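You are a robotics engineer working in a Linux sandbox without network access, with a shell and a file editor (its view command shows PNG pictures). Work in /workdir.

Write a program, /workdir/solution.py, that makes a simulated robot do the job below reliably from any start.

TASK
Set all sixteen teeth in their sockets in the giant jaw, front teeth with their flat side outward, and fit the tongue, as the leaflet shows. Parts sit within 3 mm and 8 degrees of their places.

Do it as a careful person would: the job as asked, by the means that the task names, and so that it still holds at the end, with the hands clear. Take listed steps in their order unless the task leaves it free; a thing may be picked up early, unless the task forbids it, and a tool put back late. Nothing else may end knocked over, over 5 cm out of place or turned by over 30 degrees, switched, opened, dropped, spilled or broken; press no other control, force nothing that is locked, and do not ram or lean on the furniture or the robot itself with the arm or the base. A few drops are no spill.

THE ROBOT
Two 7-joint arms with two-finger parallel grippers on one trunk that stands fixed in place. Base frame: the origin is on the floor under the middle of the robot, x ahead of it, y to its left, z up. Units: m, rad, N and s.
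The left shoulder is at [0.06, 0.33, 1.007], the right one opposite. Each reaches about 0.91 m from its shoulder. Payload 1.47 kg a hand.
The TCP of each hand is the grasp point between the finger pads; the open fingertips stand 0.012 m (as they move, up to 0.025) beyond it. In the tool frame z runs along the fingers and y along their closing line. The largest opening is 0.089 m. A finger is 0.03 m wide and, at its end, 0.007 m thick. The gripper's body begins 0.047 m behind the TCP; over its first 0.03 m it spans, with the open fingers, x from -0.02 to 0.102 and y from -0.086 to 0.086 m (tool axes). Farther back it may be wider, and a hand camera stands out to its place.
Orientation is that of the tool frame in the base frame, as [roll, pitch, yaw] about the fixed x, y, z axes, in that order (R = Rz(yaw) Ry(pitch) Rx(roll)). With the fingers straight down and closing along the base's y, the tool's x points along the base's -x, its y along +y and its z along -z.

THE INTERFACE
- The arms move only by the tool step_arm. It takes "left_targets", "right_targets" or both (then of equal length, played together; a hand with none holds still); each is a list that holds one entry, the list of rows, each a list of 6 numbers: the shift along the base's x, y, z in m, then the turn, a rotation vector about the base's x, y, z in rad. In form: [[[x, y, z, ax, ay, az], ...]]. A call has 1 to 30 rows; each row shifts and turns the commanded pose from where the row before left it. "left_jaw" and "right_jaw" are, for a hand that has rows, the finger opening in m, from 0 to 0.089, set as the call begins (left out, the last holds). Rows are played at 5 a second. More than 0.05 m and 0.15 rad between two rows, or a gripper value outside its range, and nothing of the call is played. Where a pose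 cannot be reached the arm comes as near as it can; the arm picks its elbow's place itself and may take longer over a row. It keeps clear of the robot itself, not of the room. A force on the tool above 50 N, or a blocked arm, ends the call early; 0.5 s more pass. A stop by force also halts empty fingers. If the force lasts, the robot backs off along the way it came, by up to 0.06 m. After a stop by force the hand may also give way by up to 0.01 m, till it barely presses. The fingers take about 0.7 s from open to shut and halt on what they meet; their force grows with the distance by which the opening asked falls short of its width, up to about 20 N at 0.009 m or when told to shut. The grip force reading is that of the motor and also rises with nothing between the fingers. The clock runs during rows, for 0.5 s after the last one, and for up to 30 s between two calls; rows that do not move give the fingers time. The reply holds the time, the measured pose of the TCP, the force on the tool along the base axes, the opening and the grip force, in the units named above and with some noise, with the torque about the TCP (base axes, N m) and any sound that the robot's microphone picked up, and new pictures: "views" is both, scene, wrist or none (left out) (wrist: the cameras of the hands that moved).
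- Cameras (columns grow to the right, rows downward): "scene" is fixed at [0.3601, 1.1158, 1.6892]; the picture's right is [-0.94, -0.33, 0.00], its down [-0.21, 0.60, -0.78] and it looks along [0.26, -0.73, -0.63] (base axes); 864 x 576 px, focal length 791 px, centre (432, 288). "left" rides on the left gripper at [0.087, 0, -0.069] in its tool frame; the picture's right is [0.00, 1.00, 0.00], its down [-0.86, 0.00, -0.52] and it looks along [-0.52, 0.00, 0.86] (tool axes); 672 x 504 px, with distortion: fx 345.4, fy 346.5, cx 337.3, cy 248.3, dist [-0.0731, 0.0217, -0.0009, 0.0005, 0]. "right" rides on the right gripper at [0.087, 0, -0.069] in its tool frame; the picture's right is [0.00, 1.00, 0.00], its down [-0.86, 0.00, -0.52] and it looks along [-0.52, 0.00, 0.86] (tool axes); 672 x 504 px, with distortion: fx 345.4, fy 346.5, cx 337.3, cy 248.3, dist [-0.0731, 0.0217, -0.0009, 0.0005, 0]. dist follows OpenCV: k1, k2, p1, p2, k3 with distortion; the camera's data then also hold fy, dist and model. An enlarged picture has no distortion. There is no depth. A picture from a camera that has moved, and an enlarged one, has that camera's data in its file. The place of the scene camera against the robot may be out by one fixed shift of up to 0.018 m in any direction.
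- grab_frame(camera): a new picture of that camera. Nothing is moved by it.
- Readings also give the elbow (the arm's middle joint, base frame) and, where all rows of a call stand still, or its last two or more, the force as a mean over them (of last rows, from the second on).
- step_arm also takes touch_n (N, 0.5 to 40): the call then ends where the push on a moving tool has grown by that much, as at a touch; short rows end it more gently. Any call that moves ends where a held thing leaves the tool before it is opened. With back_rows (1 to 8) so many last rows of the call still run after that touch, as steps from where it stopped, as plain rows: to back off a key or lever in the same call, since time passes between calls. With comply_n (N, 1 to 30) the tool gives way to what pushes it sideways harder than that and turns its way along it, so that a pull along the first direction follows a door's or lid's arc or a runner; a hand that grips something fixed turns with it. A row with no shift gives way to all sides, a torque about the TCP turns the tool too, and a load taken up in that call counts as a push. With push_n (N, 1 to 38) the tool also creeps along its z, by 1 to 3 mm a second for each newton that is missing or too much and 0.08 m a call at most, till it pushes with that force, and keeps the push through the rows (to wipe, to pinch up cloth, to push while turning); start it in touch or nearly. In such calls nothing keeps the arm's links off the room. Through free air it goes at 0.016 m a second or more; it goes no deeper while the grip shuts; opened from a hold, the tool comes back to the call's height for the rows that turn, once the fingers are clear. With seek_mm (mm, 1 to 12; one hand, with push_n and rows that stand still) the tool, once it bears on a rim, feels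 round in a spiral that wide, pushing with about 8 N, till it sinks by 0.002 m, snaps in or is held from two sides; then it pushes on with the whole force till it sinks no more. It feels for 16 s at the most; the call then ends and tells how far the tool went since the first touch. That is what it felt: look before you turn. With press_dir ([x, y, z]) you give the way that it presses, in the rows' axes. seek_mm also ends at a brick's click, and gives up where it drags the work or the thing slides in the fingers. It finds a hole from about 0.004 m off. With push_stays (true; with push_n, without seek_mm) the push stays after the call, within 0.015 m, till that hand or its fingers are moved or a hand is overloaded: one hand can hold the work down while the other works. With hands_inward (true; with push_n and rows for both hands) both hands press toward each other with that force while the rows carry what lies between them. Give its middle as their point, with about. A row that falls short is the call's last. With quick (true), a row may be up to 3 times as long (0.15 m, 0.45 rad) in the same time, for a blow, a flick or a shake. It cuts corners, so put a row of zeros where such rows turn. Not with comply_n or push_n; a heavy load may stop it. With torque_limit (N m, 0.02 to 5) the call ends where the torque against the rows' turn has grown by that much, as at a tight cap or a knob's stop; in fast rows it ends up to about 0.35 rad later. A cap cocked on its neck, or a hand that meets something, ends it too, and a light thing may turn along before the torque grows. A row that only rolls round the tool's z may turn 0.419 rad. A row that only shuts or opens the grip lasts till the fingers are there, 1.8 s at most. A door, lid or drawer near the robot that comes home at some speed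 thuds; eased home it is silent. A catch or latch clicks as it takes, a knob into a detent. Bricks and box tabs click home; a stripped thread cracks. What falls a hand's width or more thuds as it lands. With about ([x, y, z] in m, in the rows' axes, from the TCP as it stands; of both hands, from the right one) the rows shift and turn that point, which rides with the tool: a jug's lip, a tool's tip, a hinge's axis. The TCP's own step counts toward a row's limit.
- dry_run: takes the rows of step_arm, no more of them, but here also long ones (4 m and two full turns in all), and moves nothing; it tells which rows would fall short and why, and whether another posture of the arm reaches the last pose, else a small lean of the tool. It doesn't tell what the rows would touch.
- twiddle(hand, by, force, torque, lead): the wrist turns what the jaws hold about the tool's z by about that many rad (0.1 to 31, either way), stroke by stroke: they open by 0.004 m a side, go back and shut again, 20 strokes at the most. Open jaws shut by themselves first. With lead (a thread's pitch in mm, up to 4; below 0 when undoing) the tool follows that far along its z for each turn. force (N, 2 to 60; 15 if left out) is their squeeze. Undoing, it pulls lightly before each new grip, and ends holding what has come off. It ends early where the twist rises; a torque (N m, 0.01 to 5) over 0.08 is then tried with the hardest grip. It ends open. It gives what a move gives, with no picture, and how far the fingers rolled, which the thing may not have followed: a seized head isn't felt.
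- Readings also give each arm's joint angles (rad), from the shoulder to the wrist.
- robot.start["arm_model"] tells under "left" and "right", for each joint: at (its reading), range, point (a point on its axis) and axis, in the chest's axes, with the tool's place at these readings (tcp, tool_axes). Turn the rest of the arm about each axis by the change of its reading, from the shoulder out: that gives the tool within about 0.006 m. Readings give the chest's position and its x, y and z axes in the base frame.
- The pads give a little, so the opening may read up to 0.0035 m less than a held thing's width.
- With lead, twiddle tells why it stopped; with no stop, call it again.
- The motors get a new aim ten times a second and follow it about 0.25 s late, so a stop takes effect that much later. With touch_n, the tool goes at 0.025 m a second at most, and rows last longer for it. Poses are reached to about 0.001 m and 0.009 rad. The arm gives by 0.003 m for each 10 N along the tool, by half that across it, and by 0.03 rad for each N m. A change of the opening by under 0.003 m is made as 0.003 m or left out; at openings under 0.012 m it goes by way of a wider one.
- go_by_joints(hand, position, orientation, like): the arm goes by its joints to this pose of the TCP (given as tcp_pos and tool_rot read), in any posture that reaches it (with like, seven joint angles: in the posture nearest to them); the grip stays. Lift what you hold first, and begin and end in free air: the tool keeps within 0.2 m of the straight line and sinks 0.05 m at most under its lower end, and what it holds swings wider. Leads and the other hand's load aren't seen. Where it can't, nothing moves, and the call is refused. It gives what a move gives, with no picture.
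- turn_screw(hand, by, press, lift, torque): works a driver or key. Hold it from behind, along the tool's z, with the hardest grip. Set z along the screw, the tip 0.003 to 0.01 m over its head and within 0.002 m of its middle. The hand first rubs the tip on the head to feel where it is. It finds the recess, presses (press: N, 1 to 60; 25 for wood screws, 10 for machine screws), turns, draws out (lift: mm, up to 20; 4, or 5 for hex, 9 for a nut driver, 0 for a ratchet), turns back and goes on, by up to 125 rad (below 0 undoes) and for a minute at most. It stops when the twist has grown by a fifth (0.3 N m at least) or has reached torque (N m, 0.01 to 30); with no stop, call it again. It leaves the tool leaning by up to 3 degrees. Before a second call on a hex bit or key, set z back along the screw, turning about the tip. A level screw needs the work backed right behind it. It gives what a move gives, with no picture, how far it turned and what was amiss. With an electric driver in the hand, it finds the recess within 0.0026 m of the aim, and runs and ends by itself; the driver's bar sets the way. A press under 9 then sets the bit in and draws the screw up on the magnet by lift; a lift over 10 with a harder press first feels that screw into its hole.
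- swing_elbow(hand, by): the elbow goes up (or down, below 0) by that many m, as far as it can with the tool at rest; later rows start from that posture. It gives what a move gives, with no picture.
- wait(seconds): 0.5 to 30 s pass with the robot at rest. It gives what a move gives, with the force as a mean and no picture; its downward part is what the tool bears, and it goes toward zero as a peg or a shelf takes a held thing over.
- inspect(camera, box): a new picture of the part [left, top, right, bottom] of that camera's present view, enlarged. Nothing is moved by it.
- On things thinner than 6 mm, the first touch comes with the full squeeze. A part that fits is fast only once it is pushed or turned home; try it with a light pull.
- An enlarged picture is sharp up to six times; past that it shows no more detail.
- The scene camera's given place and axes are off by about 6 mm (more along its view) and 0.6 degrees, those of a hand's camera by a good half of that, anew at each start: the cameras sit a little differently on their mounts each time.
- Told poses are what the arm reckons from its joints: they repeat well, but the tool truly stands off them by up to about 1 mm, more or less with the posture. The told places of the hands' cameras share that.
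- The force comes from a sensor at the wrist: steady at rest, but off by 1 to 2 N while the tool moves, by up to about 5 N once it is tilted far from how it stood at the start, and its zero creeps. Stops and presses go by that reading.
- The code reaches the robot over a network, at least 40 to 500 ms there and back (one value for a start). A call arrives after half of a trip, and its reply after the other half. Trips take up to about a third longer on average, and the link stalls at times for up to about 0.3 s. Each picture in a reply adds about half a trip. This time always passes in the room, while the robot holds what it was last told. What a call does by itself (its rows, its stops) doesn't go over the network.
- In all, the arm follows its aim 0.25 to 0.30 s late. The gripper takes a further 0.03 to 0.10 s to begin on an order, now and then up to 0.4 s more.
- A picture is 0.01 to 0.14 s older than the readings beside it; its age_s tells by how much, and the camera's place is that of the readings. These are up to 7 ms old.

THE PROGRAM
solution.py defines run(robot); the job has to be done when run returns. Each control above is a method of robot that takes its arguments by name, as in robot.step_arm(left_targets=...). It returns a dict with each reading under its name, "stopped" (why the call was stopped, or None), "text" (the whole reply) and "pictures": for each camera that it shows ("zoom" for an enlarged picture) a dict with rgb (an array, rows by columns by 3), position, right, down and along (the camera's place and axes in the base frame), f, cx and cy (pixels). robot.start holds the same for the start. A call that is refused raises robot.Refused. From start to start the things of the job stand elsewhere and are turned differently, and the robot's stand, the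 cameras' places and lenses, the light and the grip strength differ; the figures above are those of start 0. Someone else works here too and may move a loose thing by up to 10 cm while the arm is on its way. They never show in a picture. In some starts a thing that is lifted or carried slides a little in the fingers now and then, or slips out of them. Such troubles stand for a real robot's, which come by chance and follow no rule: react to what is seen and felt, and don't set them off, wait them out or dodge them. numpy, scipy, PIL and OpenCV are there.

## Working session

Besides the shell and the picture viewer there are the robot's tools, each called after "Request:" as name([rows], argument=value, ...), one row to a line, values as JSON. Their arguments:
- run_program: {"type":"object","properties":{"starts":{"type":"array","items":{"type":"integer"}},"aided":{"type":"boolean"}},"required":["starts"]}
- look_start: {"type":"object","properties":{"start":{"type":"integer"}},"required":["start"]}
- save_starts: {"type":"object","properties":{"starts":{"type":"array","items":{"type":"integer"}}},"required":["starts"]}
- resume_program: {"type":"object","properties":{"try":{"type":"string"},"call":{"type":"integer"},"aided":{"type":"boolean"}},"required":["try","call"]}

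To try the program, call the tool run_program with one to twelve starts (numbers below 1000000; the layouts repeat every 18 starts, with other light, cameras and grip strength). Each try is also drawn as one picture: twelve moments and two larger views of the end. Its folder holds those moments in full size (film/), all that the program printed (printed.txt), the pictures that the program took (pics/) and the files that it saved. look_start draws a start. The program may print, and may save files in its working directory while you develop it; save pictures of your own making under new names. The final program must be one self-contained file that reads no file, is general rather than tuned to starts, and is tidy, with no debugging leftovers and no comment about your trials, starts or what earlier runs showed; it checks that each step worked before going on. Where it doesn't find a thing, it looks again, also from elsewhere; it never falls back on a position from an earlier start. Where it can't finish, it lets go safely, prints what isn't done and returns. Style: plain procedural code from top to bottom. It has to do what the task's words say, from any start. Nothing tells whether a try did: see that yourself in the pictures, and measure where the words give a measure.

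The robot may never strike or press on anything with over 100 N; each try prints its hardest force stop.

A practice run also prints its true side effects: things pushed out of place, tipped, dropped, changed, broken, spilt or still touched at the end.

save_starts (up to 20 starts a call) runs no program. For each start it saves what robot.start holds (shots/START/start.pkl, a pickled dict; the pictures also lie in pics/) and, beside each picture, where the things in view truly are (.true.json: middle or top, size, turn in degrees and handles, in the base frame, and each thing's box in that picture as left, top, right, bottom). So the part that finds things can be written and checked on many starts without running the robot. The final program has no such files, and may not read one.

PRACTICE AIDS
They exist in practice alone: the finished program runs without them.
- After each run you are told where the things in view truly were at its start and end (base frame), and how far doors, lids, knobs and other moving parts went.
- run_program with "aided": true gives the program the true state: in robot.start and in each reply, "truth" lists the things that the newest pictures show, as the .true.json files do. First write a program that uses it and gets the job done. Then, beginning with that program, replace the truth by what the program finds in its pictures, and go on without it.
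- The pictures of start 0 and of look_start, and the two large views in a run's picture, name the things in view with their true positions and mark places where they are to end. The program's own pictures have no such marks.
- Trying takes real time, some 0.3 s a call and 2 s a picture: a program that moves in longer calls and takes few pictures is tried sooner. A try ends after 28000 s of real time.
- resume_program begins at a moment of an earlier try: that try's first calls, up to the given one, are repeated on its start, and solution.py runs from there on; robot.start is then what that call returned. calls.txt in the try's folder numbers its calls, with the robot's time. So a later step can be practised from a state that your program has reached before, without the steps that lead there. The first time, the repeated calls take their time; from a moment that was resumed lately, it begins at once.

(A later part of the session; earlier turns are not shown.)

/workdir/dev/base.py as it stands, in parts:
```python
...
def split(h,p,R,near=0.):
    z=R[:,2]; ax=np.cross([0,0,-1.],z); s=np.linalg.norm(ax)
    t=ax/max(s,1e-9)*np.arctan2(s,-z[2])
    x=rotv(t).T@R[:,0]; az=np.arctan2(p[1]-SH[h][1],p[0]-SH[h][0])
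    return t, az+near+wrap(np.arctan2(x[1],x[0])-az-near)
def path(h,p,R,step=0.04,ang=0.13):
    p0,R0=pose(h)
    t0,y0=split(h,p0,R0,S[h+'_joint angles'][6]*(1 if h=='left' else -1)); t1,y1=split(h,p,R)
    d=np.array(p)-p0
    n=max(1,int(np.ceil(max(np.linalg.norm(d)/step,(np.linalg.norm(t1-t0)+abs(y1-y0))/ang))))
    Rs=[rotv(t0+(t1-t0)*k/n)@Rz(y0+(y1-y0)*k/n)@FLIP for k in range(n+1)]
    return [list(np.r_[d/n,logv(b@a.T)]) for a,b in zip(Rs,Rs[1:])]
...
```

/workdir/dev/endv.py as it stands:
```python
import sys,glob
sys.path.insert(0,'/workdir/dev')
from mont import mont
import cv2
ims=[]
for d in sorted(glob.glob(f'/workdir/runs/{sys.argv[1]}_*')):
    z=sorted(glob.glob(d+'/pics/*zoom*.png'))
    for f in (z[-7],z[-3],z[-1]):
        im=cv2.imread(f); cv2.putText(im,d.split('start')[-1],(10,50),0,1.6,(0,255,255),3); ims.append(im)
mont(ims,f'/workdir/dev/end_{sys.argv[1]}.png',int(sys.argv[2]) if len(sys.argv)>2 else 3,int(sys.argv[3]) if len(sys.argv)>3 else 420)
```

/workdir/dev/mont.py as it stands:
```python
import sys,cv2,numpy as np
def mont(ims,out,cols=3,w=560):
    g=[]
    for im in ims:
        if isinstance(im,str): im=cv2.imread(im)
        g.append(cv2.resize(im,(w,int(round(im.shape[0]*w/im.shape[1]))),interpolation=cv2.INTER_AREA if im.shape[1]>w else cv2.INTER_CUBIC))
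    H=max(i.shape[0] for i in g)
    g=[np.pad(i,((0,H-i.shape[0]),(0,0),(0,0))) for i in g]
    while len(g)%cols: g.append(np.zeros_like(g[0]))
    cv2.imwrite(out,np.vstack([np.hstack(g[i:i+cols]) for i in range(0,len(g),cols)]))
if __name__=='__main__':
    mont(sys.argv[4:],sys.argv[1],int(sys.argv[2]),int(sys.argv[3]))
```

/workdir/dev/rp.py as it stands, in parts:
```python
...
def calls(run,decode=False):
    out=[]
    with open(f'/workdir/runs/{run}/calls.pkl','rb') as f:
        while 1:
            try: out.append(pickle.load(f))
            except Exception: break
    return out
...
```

Request:
run_program(starts=[129,130,131,132,133,134])

```text
start 129: the program ran to its end; ended at 811 s after 540 calls; force stops 0; side effects: none; picture: runs/036_start129/film.png
truly, at the start (base frame, m): giant jaw middle [0.74, 0.18, 0.762], turned -90.0 degrees; incisor tooth middle [0.644, 0.463, 0.772], turned -90.0 degrees; incisor tooth middle [0.704, 0.408, 0.772], turned -90.0 degrees; incisor tooth middle [0.667, -0.195, 0.767], turned 153.0 degrees; incisor tooth middle [0.758, -0.189, 0.767], turned 16.0 degrees; canine tooth middle [0.704, 0.518, 0.774], turned -90.0 degrees; canine tooth middle [0.66, -0.157, 0.774], turned -90.0 degrees; premolar tooth middle [0.644, 0.407, 0.77], turned -90.0 degrees; premolar tooth middle [0.704, 0.352, 0.77], turned -90.0 degrees; premolar tooth middle [0.66, 0.007, 0.77], turned -90.0 degrees; premolar tooth middle [0.72, -0.048, 0.77], turned -90.0 degrees; molar tooth middle [0.644, 0.518, 0.769], turned -90.0 degrees; molar tooth middle [0.644, 0.353, 0.769], turned -90.0 degrees; molar tooth middle [0.704, 0.463, 0.769], turned -90.0 degrees; molar tooth middle [0.66, -0.047, 0.769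], turned -90.0 degrees; molar tooth middle [0.72, -0.102, 0.769], turned -90.0 degrees
truly, at the end (base frame, m): giant jaw middle [0.74, 0.18, 0.762], turned -90.0 degrees; incisor tooth middle [0.659, 0.189, 0.786], turned -104.0 degrees; incisor tooth middle [0.667, 0.206, 0.786], turned -125.0 degrees; incisor tooth middle [0.659, 0.171, 0.786], turned -76.0 degrees; incisor tooth middle [0.667, 0.154, 0.786], turned -53.0 degrees; canine tooth middle [0.682, 0.221, 0.789], turned -142.0 degrees; canine tooth middle [0.682, 0.14, 0.789], turned -39.0 degrees; premolar tooth middle [0.701, 0.232, 0.784], turned -152.0 degrees; premolar tooth middle [0.723, 0.242, 0.784], turned 20.0 degrees; premolar tooth middle [0.702, 0.127, 0.784], turned -28.0 degrees; premolar tooth middle [0.723, 0.118, 0.784], turned -20.0 degrees; molar tooth middle [0.751, 0.251, 0.783], turned -166.0 degrees; molar tooth middle [0.751, 0.11, 0.783], turned 166.0 degrees; molar tooth middle [0.786, 0.103, 0.783], turned 172.0 degrees; molar tooth middle [0.786, 0.257, 0.783], turned 8.0 degrees; molar tooth middle [0.821, 0.1, 0.783], turned -3.0 degrees
All sixteen teeth and the tongue are in place.

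start 130: the program ran to its end; ended at 1132 s after 630 calls; force stops 0; side effects: none; picture: runs/036_start130/film.png
truly, at the start (base frame, m): giant jaw middle [0.74, 0.18, 0.762], turned -90.0 degrees; incisor tooth middle [0.598, 0.524, 0.746], turned 68.0 degrees; incisor tooth middle [0.708, 0.405, 0.772], turned -90.0 degrees; incisor tooth middle [0.621, -0.19, 0.767], turned -129.0 degrees; incisor tooth middle [0.759, -0.065, 0.767], turned -75.0 degrees; canine tooth middle [0.776, 0.526, 0.774], turned 71.0 degrees; canine tooth middle [0.66, -0.157, 0.774], turned -90.0 degrees; premolar tooth middle [0.648, 0.405, 0.77], turned -90.0 degrees; premolar tooth middle [0.708, 0.35, 0.77], turned -90.0 degrees; premolar tooth middle [0.62, -0.012, 0.765], turned 179.0 degrees; premolar tooth middle [0.72, -0.048, 0.77], turned -90.0 degrees; molar tooth middle [0.648, 0.515, 0.769], turned -90.0 degrees; molar tooth middle [0.648, 0.35, 0.769], turned -90.0 degrees; molar tooth middle [0.708, 0.46, 0.769], turned -90.0 degrees; molar tooth middle [0.66, -0.047, 0.769], turned -90.0 degrees; molar tooth middle [0.72, -0.102, 0.769], turned -90.0 degrees
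truly, at the end (base frame, m): giant jaw middle [0.74, 0.18, 0.762], turned -90.0 degrees; incisor tooth middle [0.667, 0.154, 0.786], turned -52.0 degrees; incisor tooth middle [0.667, 0.205, 0.786], turned -127.0 degrees; incisor tooth middle [0.66, 0.189, 0.786], turned -104.0 degrees; incisor tooth middle [0.659, 0.171, 0.786], turned -76.0 degrees; canine tooth middle [0.682, 0.22, 0.789], turned -141.0 degrees; canine tooth middle [0.682, 0.14, 0.789], turned -38.0 degrees; premolar tooth middle [0.701, 0.128, 0.784], turned 152.0 degrees; premolar tooth middle [0.723, 0.242, 0.784], turned -160.0 degrees; premolar tooth middle [0.701, 0.233, 0.784], turned -152.0 degrees; premolar tooth middle [0.723, 0.118, 0.784], turned -21.0 degrees; molar tooth middle [0.751, 0.251, 0.783], turned -166.0 degrees; molar tooth middle [0.751, 0.109, 0.783], turned 167.0 degrees; molar tooth middle [0.786, 0.103, 0.783], turned 172.0 degrees; molar tooth middle [0.786, 0.257, 0.783], turned 8.0 degrees; molar tooth middle [0.821, 0.099, 0.783], turned -2.0 degrees
All sixteen teeth and the tongue are in place.

start 131: the program ran to its end; ended at 726 s after 504 calls; force stops 0; side effects: none; picture: runs/036_start131/film.png
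truly, at the start (base frame, m): giant jaw middle [0.717, 0.12, 0.762], turned -87.0 degrees; incisor tooth middle [0.644, 0.413, 0.772], turned -90.0 degrees; incisor tooth middle [0.75, 0.486, 0.772], turned -105.0 degrees; incisor tooth middle [0.621, -0.211, 0.767], turned 101.0 degrees; incisor tooth middle [0.64, -0.184, 0.767], turned -150.0 degrees; canine tooth middle [0.704, 0.468, 0.774], turned -90.0 degrees; canine tooth middle [0.68, -0.216, 0.774], turned -88.0 degrees; premolar tooth middle [0.644, 0.357, 0.77], turned -90.0 degrees; premolar tooth middle [0.704, 0.303, 0.77], turned -90.0 degrees; premolar tooth middle [0.673, -0.051, 0.77], turned -88.0 degrees; premolar tooth middle [0.735, -0.103, 0.77], turned -88.0 degrees; molar tooth middle [0.644, 0.468, 0.769], turned -90.0 degrees; molar tooth middle [0.644, 0.303, 0.769], turned -90.0 degrees; molar tooth middle [0.704, 0.413, 0.769], turned -90.0 degrees; molar tooth middle [0.675, -0.106, 0.769], turned -88.0 degrees; molar tooth middle [0.738, -0.158, 0.769], turned -88.0 degrees
truly, at the end (base frame, m): giant jaw middle [0.717, 0.12, 0.762], turned -87.0 degrees; incisor tooth middle [0.637, 0.107, 0.786], turned -73.0 degrees; incisor tooth middle [0.646, 0.091, 0.786], turned -50.0 degrees; incisor tooth middle [0.636, 0.126, 0.786], turned -102.0 degrees; incisor tooth middle [0.643, 0.142, 0.786], turned -124.0 degrees; canine tooth middle [0.661, 0.078, 0.789], turned -35.0 degrees; canine tooth middle [0.657, 0.157, 0.789], turned -139.0 degrees; premolar tooth middle [0.676, 0.17, 0.784], turned -150.0 degrees; premolar tooth middle [0.697, 0.181, 0.784], turned 24.0 degrees; premolar tooth middle [0.682, 0.066, 0.784], turned -25.0 degrees; premolar tooth middle [0.704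, 0.058, 0.784], turned 163.0 degrees; molar tooth middle [0.732, 0.05, 0.783], turned 169.0 degrees; molar tooth middle [0.724, 0.192, 0.783], turned 17.0 degrees; molar tooth middle [0.794, 0.205, 0.783], turned -175.0 degrees; molar tooth middle [0.759, 0.2, 0.783], turned 11.0 degrees; molar tooth middle [0.767, 0.046, 0.783], turned 175.0 degrees
All sixteen teeth and the tongue are in place.

start 132: the program ran to its end; ended at 773 s after 475 calls; force stops 0; side effects: none; picture: runs/036_start132/film.png
truly, at the start (base frame, m): giant jaw middle [0.74, 0.03, 0.762], turned -90.0 degrees; incisor tooth middle [0.653, 0.307, 0.772], turned -89.0 degrees; incisor tooth middle [0.754, 0.372, 0.772], turned -171.0 degrees; incisor tooth middle [0.621, -0.292, 0.767], turned -17.0 degrees; incisor tooth middle [0.72, -0.142, 0.772], turned -90.0 degrees; canine tooth middle [0.712, 0.363, 0.774], turned -89.0 degrees; canine tooth middle [0.66, -0.307, 0.774], turned -90.0 degrees; premolar tooth middle [0.654, 0.252, 0.77], turned -89.0 degrees; premolar tooth middle [0.714, 0.198, 0.77], turned -89.0 degrees; premolar tooth middle [0.66, -0.143, 0.77], turned -90.0 degrees; premolar tooth middle [0.72, -0.198, 0.77], turned -90.0 degrees; molar tooth middle [0.652, 0.362, 0.769], turned -89.0 degrees; molar tooth middle [0.654, 0.197, 0.769], turned -89.0 degrees; molar tooth middle [0.713, 0.308, 0.769], turned -89.0 degrees; molar tooth middle [0.66, -0.197, 0.769], turned -90.0 degrees; molar tooth middle [0.72, -0.252, 0.769], turned -90.0 degrees
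truly, at the end (base frame, m): giant jaw middle [0.74, 0.03, 0.762], turned -90.0 degrees; incisor tooth middle [0.667, 0.004, 0.786], turned -53.0 degrees; incisor tooth middle [0.667, 0.056, 0.786], turned -127.0 degrees; incisor tooth middle [0.659, 0.02, 0.786], turned -76.0 degrees; incisor tooth middle [0.659, 0.039, 0.786], turned -104.0 degrees; canine tooth middle [0.682, -0.01, 0.789], turned -38.0 degrees; canine tooth middle [0.682, 0.07, 0.789], turned -142.0 degrees; premolar tooth middle [0.702, 0.082, 0.784], turned 27.0 degrees; premolar tooth middle [0.723, 0.092, 0.784], turned 21.0 degrees; premolar tooth middle [0.701, -0.022, 0.784], turned 152.0 degrees; premolar tooth middle [0.723, -0.032, 0.784], turned 160.0 degrees; molar tooth middle [0.751, 0.101, 0.783], turned -166.0 degrees; molar tooth middle [0.786, 0.107, 0.783], turned 8.0 degrees; molar tooth middle [0.821, 0.11, 0.783], turned 2.0 degrees; molar tooth middle [0.751, -0.041, 0.783], turned 166.0 degrees; molar tooth middle [0.786, -0.047, 0.783], turned 172.0 degrees
All sixteen teeth and the tongue are in place.

start 133: the program ran to its end; ended at 826 s after 606 calls; force stops 0; side effects: none; picture: runs/036_start133/film.png
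truly, at the start (base frame, m): giant jaw middle [0.734, 0.073, 0.762], turned -89.0 degrees; incisor tooth middle [0.644, 0.363, 0.772], turned -90.0 degrees; incisor tooth middle [0.586, 0.384, 0.748], turned -119.0 degrees; incisor tooth middle [0.642, -0.207, 0.772], turned -97.0 degrees; incisor tooth middle [0.715, -0.105, 0.772], turned -97.0 degrees; canine tooth middle [0.704, 0.417, 0.774], turned -90.0 degrees; canine tooth middle [0.635, -0.262, 0.774], turned -97.0 degrees; premolar tooth middle [0.644, 0.307, 0.77], turned -90.0 degrees; premolar tooth middle [0.704, 0.252, 0.77], turned -90.0 degrees; premolar tooth middle [0.655, -0.098, 0.77], turned -97.0 degrees; premolar tooth middle [0.708, -0.16, 0.77], turned -97.0 degrees; molar tooth middle [0.644, 0.417, 0.769], turned -90.0 degrees; molar tooth middle [0.644, 0.252, 0.769], turned -90.0 degrees; molar tooth middle [0.814, 0.423, 0.764], turned -87.0 degrees; molar tooth middle [0.649, -0.152, 0.769], turned -97.0 degrees; molar tooth middle [0.702, -0.214, 0.769], turned -97.0 degrees
truly, at the end (base frame, m): giant jaw middle [0.734, 0.073, 0.762], turned -89.0 degrees; incisor tooth middle [0.654, 0.063, 0.786], turned -75.0 degrees; incisor tooth middle [0.662, 0.047, 0.786], turned -51.0 degrees; incisor tooth middle [0.661, 0.098, 0.786], turned -126.0 degrees; incisor tooth middle [0.653, 0.081, 0.786], turned -104.0 degrees; canine tooth middle [0.677, 0.032, 0.789], turned -37.0 degrees; canine tooth middle [0.675, 0.112, 0.789], turned -141.0 degrees; premolar tooth middle [0.695, 0.126, 0.784], turned 29.0 degrees; premolar tooth middle [0.716, 0.135, 0.784], turned 21.0 degrees; premolar tooth middle [0.696, 0.02, 0.784], turned 153.0 degrees; premolar tooth middle [0.718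, 0.011, 0.784], turned 160.0 degrees; molar tooth middle [0.744, 0.144, 0.783], turned -165.0 degrees; molar tooth middle [0.779, 0.151, 0.783], turned 9.0 degrees; molar tooth middle [0.814, 0.155, 0.783], turned -177.0 degrees; molar tooth middle [0.746, 0.003, 0.783], turned 167.0 degrees; molar tooth middle [0.816, -0.006, 0.783], turned 178.0 degrees
All sixteen teeth and the tongue are in place.

start 134: the program ran to its end; ended at 758 s after 475 calls; force stops 0; side effects: none; picture: runs/036_start134/film.png
truly, at the start (base frame, m): giant jaw middle [0.74, 0.13, 0.762], turned -90.0 degrees; incisor tooth middle [0.615, 0.414, 0.772], turned -92.0 degrees; incisor tooth middle [0.738, 0.487, 0.772], turned 73.0 degrees; incisor tooth middle [0.65, -0.152, 0.772], turned -96.0 degrees; incisor tooth middle [0.721, -0.049, 0.772], turned -96.0 degrees; canine tooth middle [0.677, 0.467, 0.774], turned -92.0 degrees; canine tooth middle [0.644, -0.207, 0.774], turned -96.0 degrees; premolar tooth middle [0.614, 0.359, 0.77], turned -92.0 degrees; premolar tooth middle [0.672, 0.302, 0.77], turned -92.0 degrees; premolar tooth middle [0.618, -0.013, 0.765], turned -121.0 degrees; premolar tooth middle [0.715, -0.104, 0.77], turned -96.0 degrees; molar tooth middle [0.617, 0.469, 0.769], turned -92.0 degrees; molar tooth middle [0.612, 0.304, 0.769], turned -92.0 degrees; molar tooth middle [0.675, 0.412, 0.769], turned -92.0 degrees; molar tooth middle [0.656, -0.098, 0.769], turned -96.0 degrees; molar tooth middle [0.709, -0.159, 0.769], turned -96.0 degrees
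truly, at the end (base frame, m): giant jaw middle [0.74, 0.13, 0.762], turned -90.0 degrees; incisor tooth middle [0.659, 0.121, 0.786], turned -76.0 degrees; incisor tooth middle [0.668, 0.105, 0.786], turned -51.0 degrees; incisor tooth middle [0.659, 0.139, 0.786], turned -104.0 degrees; incisor tooth middle [0.667, 0.155, 0.786], turned -127.0 degrees; canine tooth middle [0.682, 0.09, 0.789], turned -40.0 degrees; canine tooth middle [0.682, 0.17, 0.789], turned -142.0 degrees; premolar tooth middle [0.701, 0.182, 0.784], turned -152.0 degrees; premolar tooth middle [0.702, 0.078, 0.784], turned -29.0 degrees; premolar tooth middle [0.723, 0.192, 0.784], turned 21.0 degrees; premolar tooth middle [0.723, 0.068, 0.784], turned 159.0 degrees; molar tooth middle [0.786, 0.207, 0.783], turned -172.0 degrees; molar tooth middle [0.751, 0.201, 0.783], turned 14.0 degrees; molar tooth middle [0.821, 0.211, 0.783], turned -178.0 degrees; molar tooth middle [0.751, 0.059, 0.783], turned -14.0 degrees; molar tooth middle [0.821, 0.049, 0.783], turned 178.0 degrees
All sixteen teeth and the tongue are in place.
```

```bash
cd /workdir; cmp solution.py dev/final_036.py && echo same; cat > dev/pat.py <<'E'
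import sys,glob
for r in sorted(glob.glob(f'/workdir/runs/{sys.argv[1]}_*')):
    L=[l.split() for l in open(r+'/calls.txt')]
    ab={'go_by_joints':'J','step_arm':'s','grab_frame':'g','inspect':'i','wait':'w'}
    s=''.join(ab.get(l[3],'?') for l in L)
    s=s.replace('sgg'*10,'[SWEEP]').replace('JsiJsisJsiJsiJJsiJsisJsiJsi','[JAW]').replace('sisisi','L').replace('sissssgissssis','P').replace('sissssgisssss','[hole]').replace('sissssisssss','[table]')
    print(r[-12:],s.replace('J',''))
E
python dev/pat.py 036; python dev/endv.py 036 6 220; grep FAIL dev/mc_far*.txt
```

```text
same
036_start129 [SWEEP][AW]LPL[hole]LPLPL[hole]LPLPLPLPLPLPLPLPLPLPLPL[hole]LPLPLP[AW]
036_start130 [SWEEP][AW]LLPLLPLPL[table]Lsssss[SWEEP]LL[hole]LPLPLsisssssgisssssLPLPLPLPLPLPLPLPLPL[hole]LPLPLP[AW]
036_start131 [SWEEP][AW]LLLLLsisssssgissssisLPLPLPLPLPLPLPLPLPLPLPLPLPLPLPLP[AW]
036_start132 [SWEEP][AW]LPLPLPLPLPLPLPLPLPLPLPLPLPLPLPLPLP[AW]
036_start133 [SWEEP][AW]LLsisssss[SWEEP]LLLPLPL[hole]LPL[hole]LPLPLPLPLPLPLPLPLPLPLPLPL[hole]LPLP[AW]
036_start134 [SWEEP][AW]LPLPLPLPLPLPLPLPLPLPLPLPLPLPLPLPLP[AW]
dev/mc_far0.txt:FAIL 80 118 mol [826. 388. 755.] tilt 77 far 769 inf 10s
```

View /workdir/dev/end_036.png

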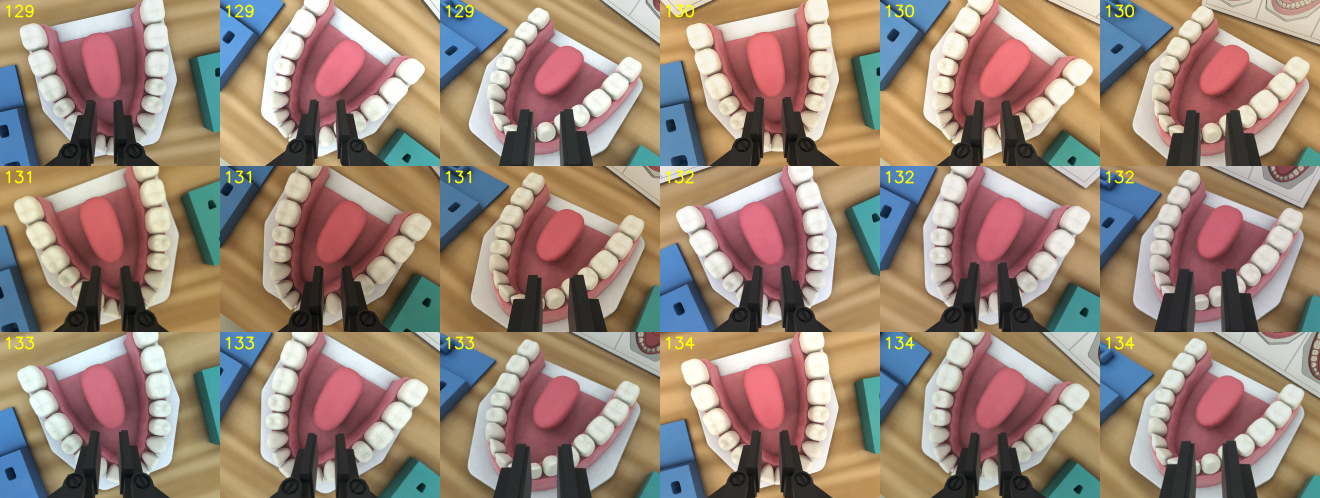

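```bash
cd /workdir; cmp solution.py dev/final_036.py && echo same; wc solution.py; ls runs | tail -8
```

```text
same
 1559 10375 76214 solution.py
035_start118
035_start121
036_start129
036_start130
036_start131
036_start132
036_start133
036_start134
```

Request:
run_program(starts=[135,136,137,138,139,140])

```text
start 135: the program ran to its end; ended at 789 s after 491 calls; force stops 0; side effects: none; picture: runs/037_start135/film.png
truly, at the start (base frame, m): giant jaw middle [0.706, 0.019, 0.762], turned -87.0 degrees; incisor tooth middle [0.783, 0.376, 0.772], turned -28.0 degrees; incisor tooth middle [0.741, 0.383, 0.772], turned 136.0 degrees; incisor tooth middle [0.69, -0.263, 0.772], turned -86.0 degrees; incisor tooth middle [0.742, -0.15, 0.772], turned -86.0 degrees; canine tooth middle [0.704, 0.367, 0.774], turned -90.0 degrees; canine tooth middle [0.693, -0.318, 0.774], turned -86.0 degrees; premolar tooth middle [0.644, 0.257, 0.77], turned -90.0 degrees; premolar tooth middle [0.704, 0.202, 0.77], turned -90.0 degrees; premolar tooth middle [0.682, -0.154, 0.77], turned -86.0 degrees; premolar tooth middle [0.746, -0.205, 0.77], turned -86.0 degrees; molar tooth middle [0.644, 0.367, 0.769], turned -90.0 degrees; molar tooth middle [0.644, 0.202, 0.769], turned -90.0 degrees; molar tooth middle [0.704, 0.312, 0.769], turned -90.0 degrees; molar tooth middle [0.686, -0.209, 0.769], turned -86.0 degrees; molar tooth middle [0.75, -0.259, 0.769], turned -86.0 degrees
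truly, at the end (base frame, m): giant jaw middle [0.706, 0.019, 0.762], turned -87.0 degrees; incisor tooth middle [0.634, -0.01, 0.786], turned -50.0 degrees; incisor tooth middle [0.624, 0.024, 0.786], turned -101.0 degrees; incisor tooth middle [0.626, 0.006, 0.786], turned -73.0 degrees; incisor tooth middle [0.632, 0.041, 0.786], turned -124.0 degrees; canine tooth middle [0.645, 0.056, 0.789], turned -139.0 degrees; canine tooth middle [0.65, -0.024, 0.789], turned -36.0 degrees; premolar tooth middle [0.664, 0.07, 0.784], turned 31.0 degrees; premolar tooth middle [0.685, 0.08, 0.784], turned 24.0 degrees; premolar tooth middle [0.67, -0.036, 0.784], turned 156.0 degrees; premolar tooth middle [0.692, -0.044, 0.784], turned 163.0 degrees; molar tooth middle [0.747, 0.099, 0.783], turned -169.0 degrees; molar tooth middle [0.712, 0.09, 0.783], turned 17.0 degrees; molar tooth middle [0.782, 0.104, 0.783], turned 6.0 degrees; molar tooth middle [0.721, -0.05, 0.783], turned 169.0 degrees; molar tooth middle [0.756, -0.055, 0.783], turned 175.0 degrees
All sixteen teeth and the tongue are in place.

start 136: the program ran to its end; ended at 1016 s after 702 calls; force stops 0; side effects: none; picture: runs/037_start136/film.png
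truly, at the start (base frame, m): giant jaw middle [0.727, 0.125, 0.762], turned -89.0 degrees; incisor tooth middle [0.644, 0.413, 0.772], turned -90.0 degrees; incisor tooth middle [0.704, 0.358, 0.772], turned -90.0 degrees; incisor tooth middle [0.591, -0.157, 0.748], turned -103.0 degrees; incisor tooth middle [0.72, -0.042, 0.772], turned -90.0 degrees; canine tooth middle [0.704, 0.468, 0.774], turned -90.0 degrees; canine tooth middle [0.66, -0.207, 0.774], turned -90.0 degrees; premolar tooth middle [0.604, 0.403, 0.765], turned -8.0 degrees; premolar tooth middle [0.704, 0.303, 0.77], turned -90.0 degrees; premolar tooth middle [0.66, -0.042, 0.77], turned -90.0 degrees; premolar tooth middle [0.72, -0.097, 0.77], turned -90.0 degrees; molar tooth middle [0.859, 0.448, 0.752], turned -51.0 degrees; molar tooth middle [0.644, 0.303, 0.769], turned -90.0 degrees; molar tooth middle [0.747, 0.479, 0.769], turned 88.0 degrees; molar tooth middle [0.66, -0.097, 0.769], turned -90.0 degrees; molar tooth middle [0.72, -0.152, 0.769], turned -90.0 degrees
truly, at the end (base frame, m): giant jaw middle [0.727, 0.125, 0.762], turned -89.0 degrees; incisor tooth middle [0.646, 0.114, 0.786], turned -75.0 degrees; incisor tooth middle [0.654, 0.098, 0.786], turned -53.0 degrees; incisor tooth middle [0.654, 0.149, 0.786], turned -125.0 degrees; incisor tooth middle [0.646, 0.132, 0.786], turned -103.0 degrees; canine tooth middle [0.669, 0.084, 0.789], turned -38.0 degrees; canine tooth middle [0.668, 0.164, 0.789], turned -141.0 degrees; premolar tooth middle [0.688, 0.177, 0.784], turned 27.0 degrees; premolar tooth middle [0.709, 0.186, 0.784], turned 21.0 degrees; premolar tooth middle [0.689, 0.071, 0.784], turned -27.0 degrees; premolar tooth middle [0.711, 0.062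, 0.784], turned 160.0 degrees; molar tooth middle [0.806, 0.206, 0.783], turned -177.0 degrees; molar tooth middle [0.737, 0.195, 0.783], turned 15.0 degrees; molar tooth middle [0.809, 0.046, 0.783], turned -2.0 degrees; molar tooth middle [0.739, 0.054, 0.783], turned -13.0 degrees; molar tooth middle [0.774, 0.048, 0.783], turned 173.0 degrees
All sixteen teeth and the tongue are in place.

start 137: the program ran to its end; ended at 963 s after 496 calls; force stops 0; side effects: none; picture: runs/037_start137/film.png
truly, at the start (base frame, m): giant jaw middle [0.74, 0.13, 0.762], turned -90.0 degrees; incisor tooth middle [0.644, 0.413, 0.772], turned -90.0 degrees; incisor tooth middle [0.704, 0.358, 0.772], turned -90.0 degrees; incisor tooth middle [0.759, -0.091, 0.767], turned -27.0 degrees; incisor tooth middle [0.72, -0.042, 0.772], turned -90.0 degrees; canine tooth middle [0.704, 0.468, 0.774], turned -90.0 degrees; canine tooth middle [0.66, -0.207, 0.774], turned -90.0 degrees; premolar tooth middle [0.644, 0.357, 0.77], turned -90.0 degrees; premolar tooth middle [0.704, 0.303, 0.77], turned -90.0 degrees; premolar tooth middle [0.66, -0.043, 0.77], turned -90.0 degrees; premolar tooth middle [0.72, -0.098, 0.77], turned -90.0 degrees; molar tooth middle [0.644, 0.468, 0.769], turned -90.0 degrees; molar tooth middle [0.644, 0.303, 0.769], turned -90.0 degrees; molar tooth middle [0.759, 0.463, 0.769], turned 14.0 degrees; molar tooth middle [0.66, -0.097, 0.769], turned -90.0 degrees; molar tooth middle [0.72, -0.152, 0.769], turned -90.0 degrees
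truly, at the end (base frame, m): giant jaw middle [0.74, 0.13, 0.762], turned -90.0 degrees; incisor tooth middle [0.659, 0.121, 0.786], turned -76.0 degrees; incisor tooth middle [0.668, 0.104, 0.786], turned -53.0 degrees; incisor tooth middle [0.667, 0.155, 0.786], turned -127.0 degrees; incisor tooth middle [0.659, 0.139, 0.786], turned -105.0 degrees; canine tooth middle [0.682, 0.09, 0.789], turned -38.0 degrees; canine tooth middle [0.682, 0.17, 0.789], turned -142.0 degrees; premolar tooth middle [0.701, 0.182, 0.784], turned -153.0 degrees; premolar tooth middle [0.723, 0.192, 0.784], turned 21.0 degrees; premolar tooth middle [0.701, 0.078, 0.784], turned -28.0 degrees; premolar tooth middle [0.723, 0.068, 0.784], turned 159.0 degrees; molar tooth middle [0.786, 0.207, 0.783], turned -172.0 degrees; molar tooth middle [0.751, 0.201, 0.783], turned 15.0 degrees; molar tooth middle [0.821, 0.05, 0.783], turned -2.0 degrees; molar tooth middle [0.751, 0.06, 0.783], turned -14.0 degrees; molar tooth middle [0.786, 0.053, 0.783], turned 172.0 degrees
All sixteen teeth and the tongue are in place.

start 138: the program ran to its end; ended at 1005 s after 591 calls; force stops 0; side effects: none; picture: runs/037_start138/film.png
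truly, at the start (base frame, m): giant jaw middle [0.74, 0.13, 0.762], turned -90.0 degrees; incisor tooth middle [0.815, 0.484, 0.767], turned -175.0 degrees; incisor tooth middle [0.704, 0.358, 0.772], turned -90.0 degrees; incisor tooth middle [0.66, -0.173, 0.772], turned -90.0 degrees; incisor tooth middle [0.622, -0.044, 0.767], turned -4.0 degrees; canine tooth middle [0.704, 0.468, 0.774], turned -90.0 degrees; canine tooth middle [0.66, -0.228, 0.774], turned -90.0 degrees; premolar tooth middle [0.644, 0.357, 0.77], turned -90.0 degrees; premolar tooth middle [0.704, 0.303, 0.77], turned -90.0 degrees; premolar tooth middle [0.685, -0.01, 0.765], turned -87.0 degrees; premolar tooth middle [0.769, -0.07, 0.748], turned -55.0 degrees; molar tooth middle [0.644, 0.468, 0.769], turned -90.0 degrees; molar tooth middle [0.644, 0.303, 0.769], turned -90.0 degrees; molar tooth middle [0.704, 0.413, 0.769], turned -90.0 degrees; molar tooth middle [0.66, -0.118, 0.769], turned -90.0 degrees; molar tooth middle [0.72, -0.173, 0.769], turned -90.0 degrees
truly, at the end (base frame, m): giant jaw middle [0.74, 0.13, 0.762], turned -90.0 degrees; incisor tooth middle [0.667, 0.155, 0.786], turned -127.0 degrees; incisor tooth middle [0.667, 0.105, 0.786], turned -53.0 degrees; incisor tooth middle [0.659, 0.139, 0.786], turned -105.0 degrees; incisor tooth middle [0.659, 0.121, 0.786], turned -76.0 degrees; canine tooth middle [0.682, 0.09, 0.789], turned -37.0 degrees; canine tooth middle [0.682, 0.17, 0.789], turned -142.0 degrees; premolar tooth middle [0.702, 0.183, 0.784], turned -152.0 degrees; premolar tooth middle [0.723, 0.192, 0.784], turned 20.0 degrees; premolar tooth middle [0.702, 0.078, 0.784], turned -28.0 degrees; premolar tooth middle [0.723, 0.069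, 0.784], turned -20.0 degrees; molar tooth middle [0.751, 0.201, 0.783], turned -166.0 degrees; molar tooth middle [0.786, 0.207, 0.783], turned 8.0 degrees; molar tooth middle [0.821, 0.211, 0.783], turned -177.0 degrees; molar tooth middle [0.751, 0.06, 0.783], turned -14.0 degrees; molar tooth middle [0.786, 0.053, 0.783], turned 172.0 degrees
All sixteen teeth and the tongue are in place.

start 139: the program ran to its end; ended at 917 s after 551 calls; force stops 0; side effects: none; picture: runs/037_start139/film.png
truly, at the start (base frame, m): giant jaw middle [0.74, 0.13, 0.762], turned -90.0 degrees; incisor tooth middle [0.644, 0.413, 0.772], turned -90.0 degrees; incisor tooth middle [0.759, 0.474, 0.772], turned -99.0 degrees; incisor tooth middle [0.758, -0.046, 0.767], turned 177.0 degrees; incisor tooth middle [0.623, -0.016, 0.767], turned 171.0 degrees; canine tooth middle [0.704, 0.468, 0.774], turned -90.0 degrees; canine tooth middle [0.66, -0.207, 0.774], turned -90.0 degrees; premolar tooth middle [0.644, 0.357, 0.77], turned -90.0 degrees; premolar tooth middle [0.704, 0.303, 0.77], turned -90.0 degrees; premolar tooth middle [0.597, -0.075, 0.748], turned -3.0 degrees; premolar tooth middle [0.72, -0.098, 0.77], turned -90.0 degrees; molar tooth middle [0.644, 0.468, 0.769], turned -90.0 degrees; molar tooth middle [0.644, 0.303, 0.769], turned -90.0 degrees; molar tooth middle [0.704, 0.413, 0.769], turned -90.0 degrees; molar tooth middle [0.66, -0.098, 0.769], turned -90.0 degrees; molar tooth middle [0.72, -0.153, 0.769], turned -90.0 degrees
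truly, at the end (base frame, m): giant jaw middle [0.74, 0.13, 0.762], turned -90.0 degrees; incisor tooth middle [0.667, 0.155, 0.786], turned -127.0 degrees; incisor tooth middle [0.667, 0.104, 0.786], turned -53.0 degrees; incisor tooth middle [0.659, 0.121, 0.786], turned -76.0 degrees; incisor tooth middle [0.659, 0.139, 0.786], turned -104.0 degrees; canine tooth middle [0.682, 0.09, 0.789], turned -37.0 degrees; canine tooth middle [0.682, 0.17, 0.789], turned -142.0 degrees; premolar tooth middle [0.701, 0.183, 0.784], turned -152.0 degrees; premolar tooth middle [0.702, 0.078, 0.784], turned -28.0 degrees; premolar tooth middle [0.723, 0.192, 0.784], turned 20.0 degrees; premolar tooth middle [0.723, 0.068, 0.784], turned 160.0 degrees; molar tooth middle [0.786, 0.208, 0.783], turned -172.0 degrees; molar tooth middle [0.751, 0.201, 0.783], turned 14.0 degrees; molar tooth middle [0.821, 0.21, 0.783], turned -178.0 degrees; molar tooth middle [0.751, 0.059, 0.783], turned -14.0 degrees; molar tooth middle [0.786, 0.053, 0.783], turned 171.0 degrees
All sixteen teeth and the tongue are in place.

start 140: the program ran to its end; ended at 721 s after 476 calls; force stops 0; side effects: none; picture: runs/037_start140/film.png
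truly, at the start (base frame, m): giant jaw middle [0.703, 0.021, 0.762], turned -89.0 degrees; incisor tooth middle [0.757, 0.373, 0.772], turned -179.0 degrees; incisor tooth middle [0.69, 0.251, 0.772], turned -93.0 degrees; incisor tooth middle [0.757, -0.204, 0.767], turned 96.0 degrees; incisor tooth middle [0.72, -0.142, 0.772], turned -90.0 degrees; canine tooth middle [0.816, 0.359, 0.769], turned -175.0 degrees; canine tooth middle [0.66, -0.307, 0.774], turned -90.0 degrees; premolar tooth middle [0.63, 0.254, 0.77], turned -93.0 degrees; premolar tooth middle [0.687, 0.196, 0.77], turned -93.0 degrees; premolar tooth middle [0.66, -0.143, 0.77], turned -90.0 degrees; premolar tooth middle [0.72, -0.198, 0.77], turned -90.0 degrees; molar tooth middle [0.635, 0.364, 0.769], turned -93.0 degrees; molar tooth middle [0.627, 0.199, 0.769], turned -93.0 degrees; molar tooth middle [0.692, 0.306, 0.769], turned -93.0 degrees; molar tooth middle [0.66, -0.197, 0.769], turned -90.0 degrees; molar tooth middle [0.72, -0.252, 0.769], turned -90.0 degrees
truly, at the end (base frame, m): giant jaw middle [0.703, 0.021, 0.762], turned -89.0 degrees; incisor tooth middle [0.63, 0.045, 0.786], turned -126.0 degrees; incisor tooth middle [0.622, 0.01, 0.786], turned -75.0 degrees; incisor tooth middle [0.622, 0.028, 0.786], turned -103.0 degrees; incisor tooth middle [0.631, -0.007, 0.786], turned -52.0 degrees; canine tooth middle [0.644, 0.06, 0.789], turned -141.0 degrees; canine tooth middle [0.645, -0.02, 0.789], turned -38.0 degrees; premolar tooth middle [0.663, 0.072, 0.784], turned 29.0 degrees; premolar tooth middle [0.684, 0.083, 0.784], turned 22.0 degrees; premolar tooth middle [0.665, -0.032, 0.784], turned 154.0 degrees; premolar tooth middle [0.687, -0.041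, 0.784], turned 160.0 degrees; molar tooth middle [0.747, 0.1, 0.783], turned -171.0 degrees; molar tooth middle [0.713, 0.092, 0.783], turned 15.0 degrees; molar tooth middle [0.781, 0.103, 0.783], turned -177.0 degrees; molar tooth middle [0.715, -0.049, 0.783], turned 167.0 degrees; molar tooth middle [0.785, -0.057, 0.783], turned 179.0 degrees
All sixteen teeth and the tongue are in place.
```

```bash
cd /workdir; python dev/endv.py 037 6 220; python dev/pat.py 037 | cut -c1-900; for d in runs/037_*; do echo $d; cat $d/printed.txt | tail -5; done
```

```text
037_start135 [SWEEP][AW]LLLPLPLPLPLPLPLPLPLPLPLPLPLPLPLPLPLP[AW]
037_start136 [SWEEP][AW]LLPLPLPL[hole]LPLPLPLPLPLPLPLPLPLPL[hole]LPLsisLL[SWEEP]LLLLL[table]L[hole]LPLLsisssssisssssL[hole]LPLP[AW]
037_start137 [SWEEP][AW]LPLPLPLPLPLPLPLPLPLPLPLPLPLPL[hole]LPLPLP[AW]
037_start138 [SWEEP][AW]LLPLPLPLPLPLPLPLPLPLsssss[SWEEP]LLsisssL[table]LPLPLPLPLPLPL[hole]LPLP[AW]
037_start139 [SWEEP][AW]LLPLPLsisssssgissssisLL[hole]LPLPLPLPLPLPL[hole]LPLPLPLPLPLPL[hole]LPLP[AW]
037_start140 [SWEEP][AW]LPLPLsisssssgissssisLPLPLPLPLPLPLPLPLPLPLPLPLPLP[AW]
runs/037_start135
All sixteen teeth and the tongue are in place.
runs/037_start136
All sixteen teeth and the tongue are in place.
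runs/037_start137
All sixteen teeth and the tongue are in place.
runs/037_start138
All sixteen teeth and the tongue are in place.
runs/037_start139
All sixteen teeth and the tongue are in place.
runs/037_start140
All sixteen teeth and the tongue are in place.
```

View /workdir/dev/end_037.png

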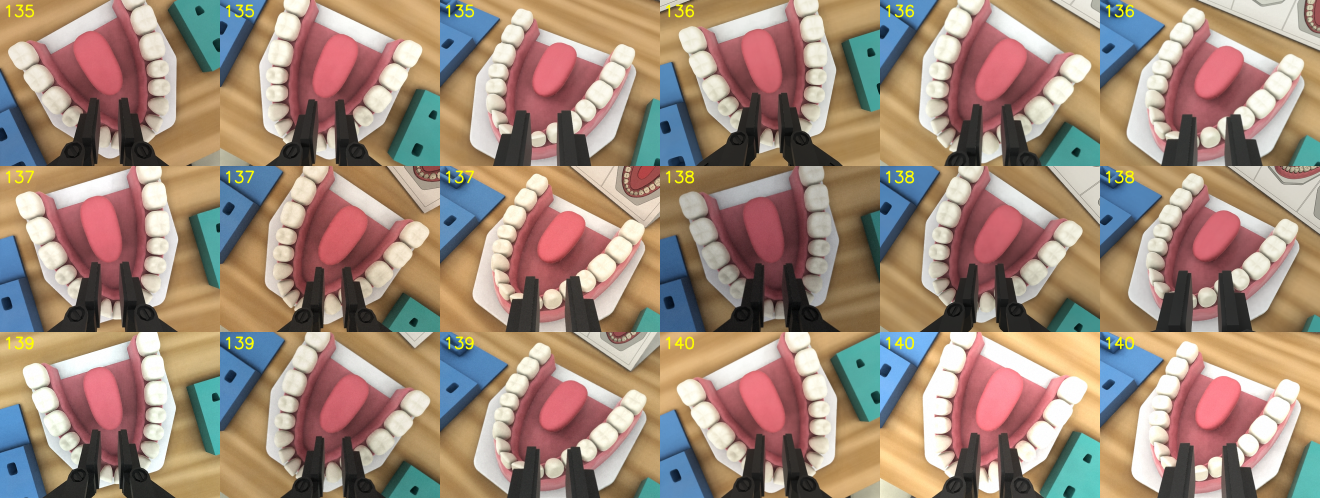

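```bash
cd /workdir; cat dev/pat.py; ls runs/037_start136 runs/037_start136/pics | head -30; ls runs/037_start136/pics | wc -l; sed -n 1,5p runs/037_start136/calls.txt | cut -c1-250; grep -c . runs/037_start136/calls.txt; grep -il -E "thud|left the tool|leaves" runs/036_*/calls.txt runs/037_*/calls.txt
```

```text
import sys,glob
for r in sorted(glob.glob(f'/workdir/runs/{sys.argv[1]}_*')):
    L=[l.split() for l in open(r+'/calls.txt')]
    ab={'go_by_joints':'J','step_arm':'s','grab_frame':'g','inspect':'i','wait':'w'}
    s=''.join(ab.get(l[3],'?') for l in L)
    s=s.replace('sgg'*10,'[SWEEP]').replace('JsiJsisJsiJsiJJsiJsisJsiJsi','[JAW]').replace('sisisi','L').replace('sissssgissssis','P').replace('sissssgisssss','[hole]').replace('sissssisssss','[table]')
    print(r[-12:],s.replace('J',''))
runs/037_start136:
calls.txt
film
film.png
pics
printed.txt
solution.py

runs/037_start136/pics:
000_left.json
000_left.png
000_right.json
000_right.png
000_scene.json
000_scene.png
005_left.json
005_left.png
006_right.json
006_right.png
008_left.json
008_left.png
009_right.json
009_right.png
012_left.json
012_left.png
013_right.json
013_right.png
015_left.json
015_left.png
016_right.json
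480
1 3.5 s go_by_joints
2 7.0 s go_by_joints
3 8.7 s step_arm
4 8.8 s grab_frame
5 8.9 s grab_frame
702
```

View /workdir/runs/037_start136/film.png

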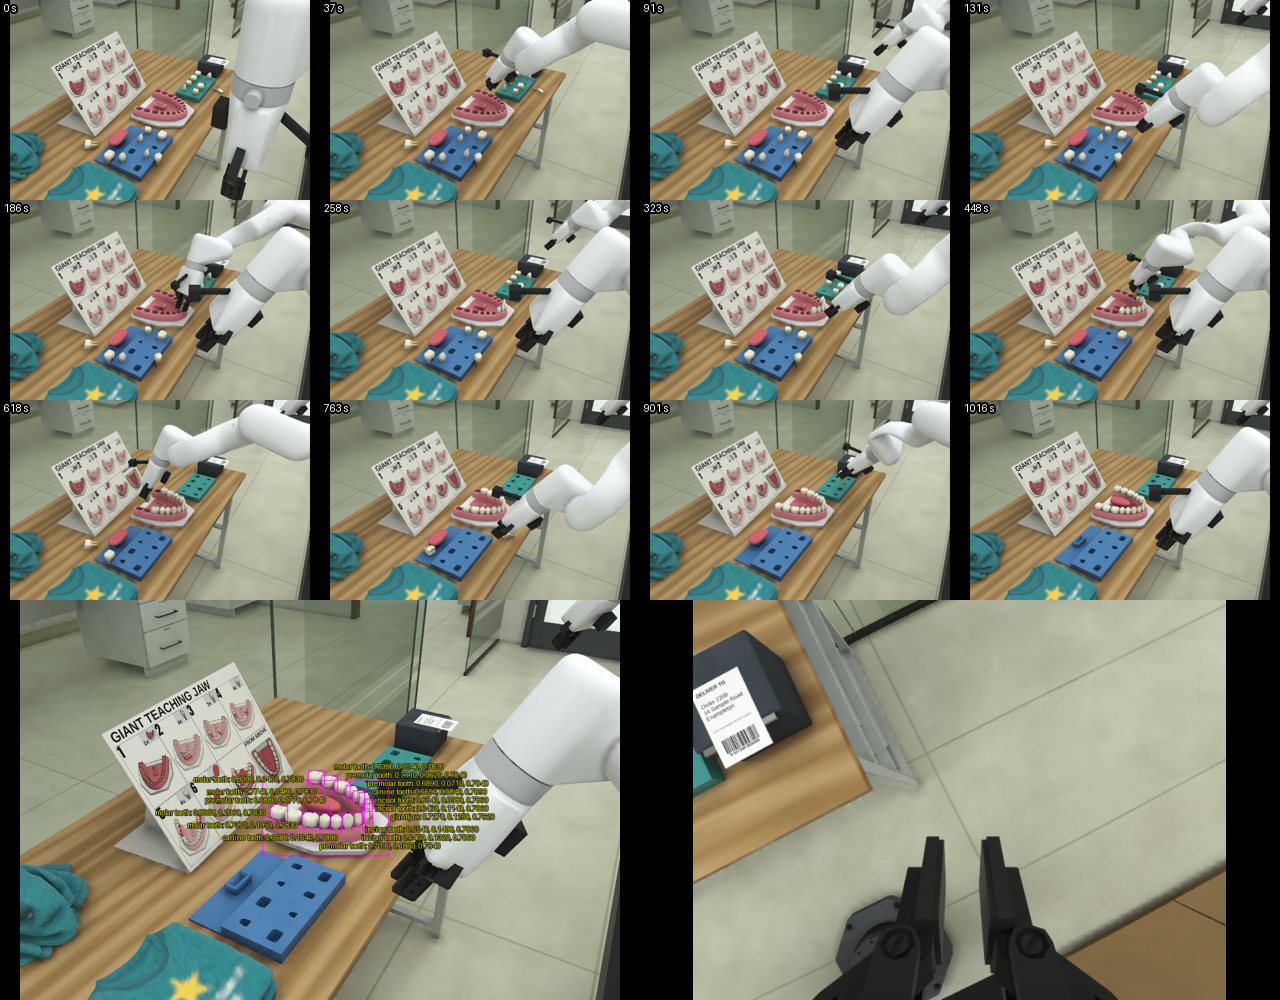

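```bash
cd /workdir; cat > dev/before.py <<'EOF'
import sys,glob,os,re
import numpy as np,cv2
rows=[]
for r in sys.argv[2:]:
    r='/workdir/runs/'+r
    L=[l.split() for l in open(r+'/calls.txt')]
    ab={'go_by_joints':'J','step_arm':'s','grab_frame':'g','inspect':'i','wait':'w'}
    s=''.join(ab.get(l[3],'?') for l in L)
    idx=[m.start()+1 for m in re.finditer('(sgg){10}',s)]
    print(r,idx)
    for k in idx[1:]:
        print(' '.join(f'{l[0]}:{l[1]}:{ab.get(l[3])}' for l in L[k-26:k+1]))
        fs=sorted(f for f in glob.glob(r+'/pics/*.png') if int(os.path.basename(f)[:3])<k)[-5:]
        ims=[]
        for f in fs:
            im=cv2.resize(cv2.imread(f),(320,240))
            cv2.putText(im,r[-3:]+' '+os.path.basename(f)[:-4],(4,18),0,0.55,(0,255,255),1)
            ims.append(im)
        rows.append(np.hstack(ims))
cv2.imwrite(sys.argv[1],np.vstack(rows))
EOF
python dev/before.py dev/before_037.png 036_start133 037_start136 037_start138
```

```text
/workdir/runs/036_start133 [3, 87]
62:77.9:J 63:78.9:s 64:79.0:i 65:80.8:s 66:80.8:i 67:82.7:s 68:82.7:i 69:85.3:J 70:87.0:J 71:88.1:s 72:88.2:i 73:90.0:s 74:90.1:i 75:92.9:s 76:92.9:i 77:95.1:J 78:96.3:s 79:96.3:i 80:99.4:s 81:101.2:s 82:102.5:s 83:105.3:s 84:106.3:s 85:109.3:J 86:111.8:J 87:112.8:s 88:112.9:g
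/workdir/runs/037_start136 [3, 458]
433:629.1:i 434:631.1:s 435:631.2:i 436:633.1:s 437:633.2:i 438:636.3:J 439:637.6:s 440:637.8:i 441:638.9:s 442:641.4:J 443:642.5:s 444:642.6:i 445:644.5:s 446:644.6:i 447:646.7:s 448:646.8:i 449:648.3:J 450:649.3:s 451:649.4:i 452:651.3:s 453:651.4:i 454:653.2:s 455:653.2:i 456:655.0:J 457:656.5:J 458:657.6:s 459:657.7:g
/workdir/runs/037_start138 [3, 289]
264:431.2:s 265:431.5:g 266:432.0:i 267:434.2:s 268:436.9:s 269:438.8:s 270:440.4:s 271:440.8:i 272:442.3:s 273:445.7:J 274:448.9:J 275:450.9:s 276:451.2:i 277:453.4:s 278:453.7:i 279:456.1:s 280:456.4:i 281:466.8:J 282:468.2:s 283:472.1:s 284:474.9:s 285:477.1:s 286:478.8:s 287:481.9:J 288:483.9:J 289:485.2:s 290:485.5:g
```

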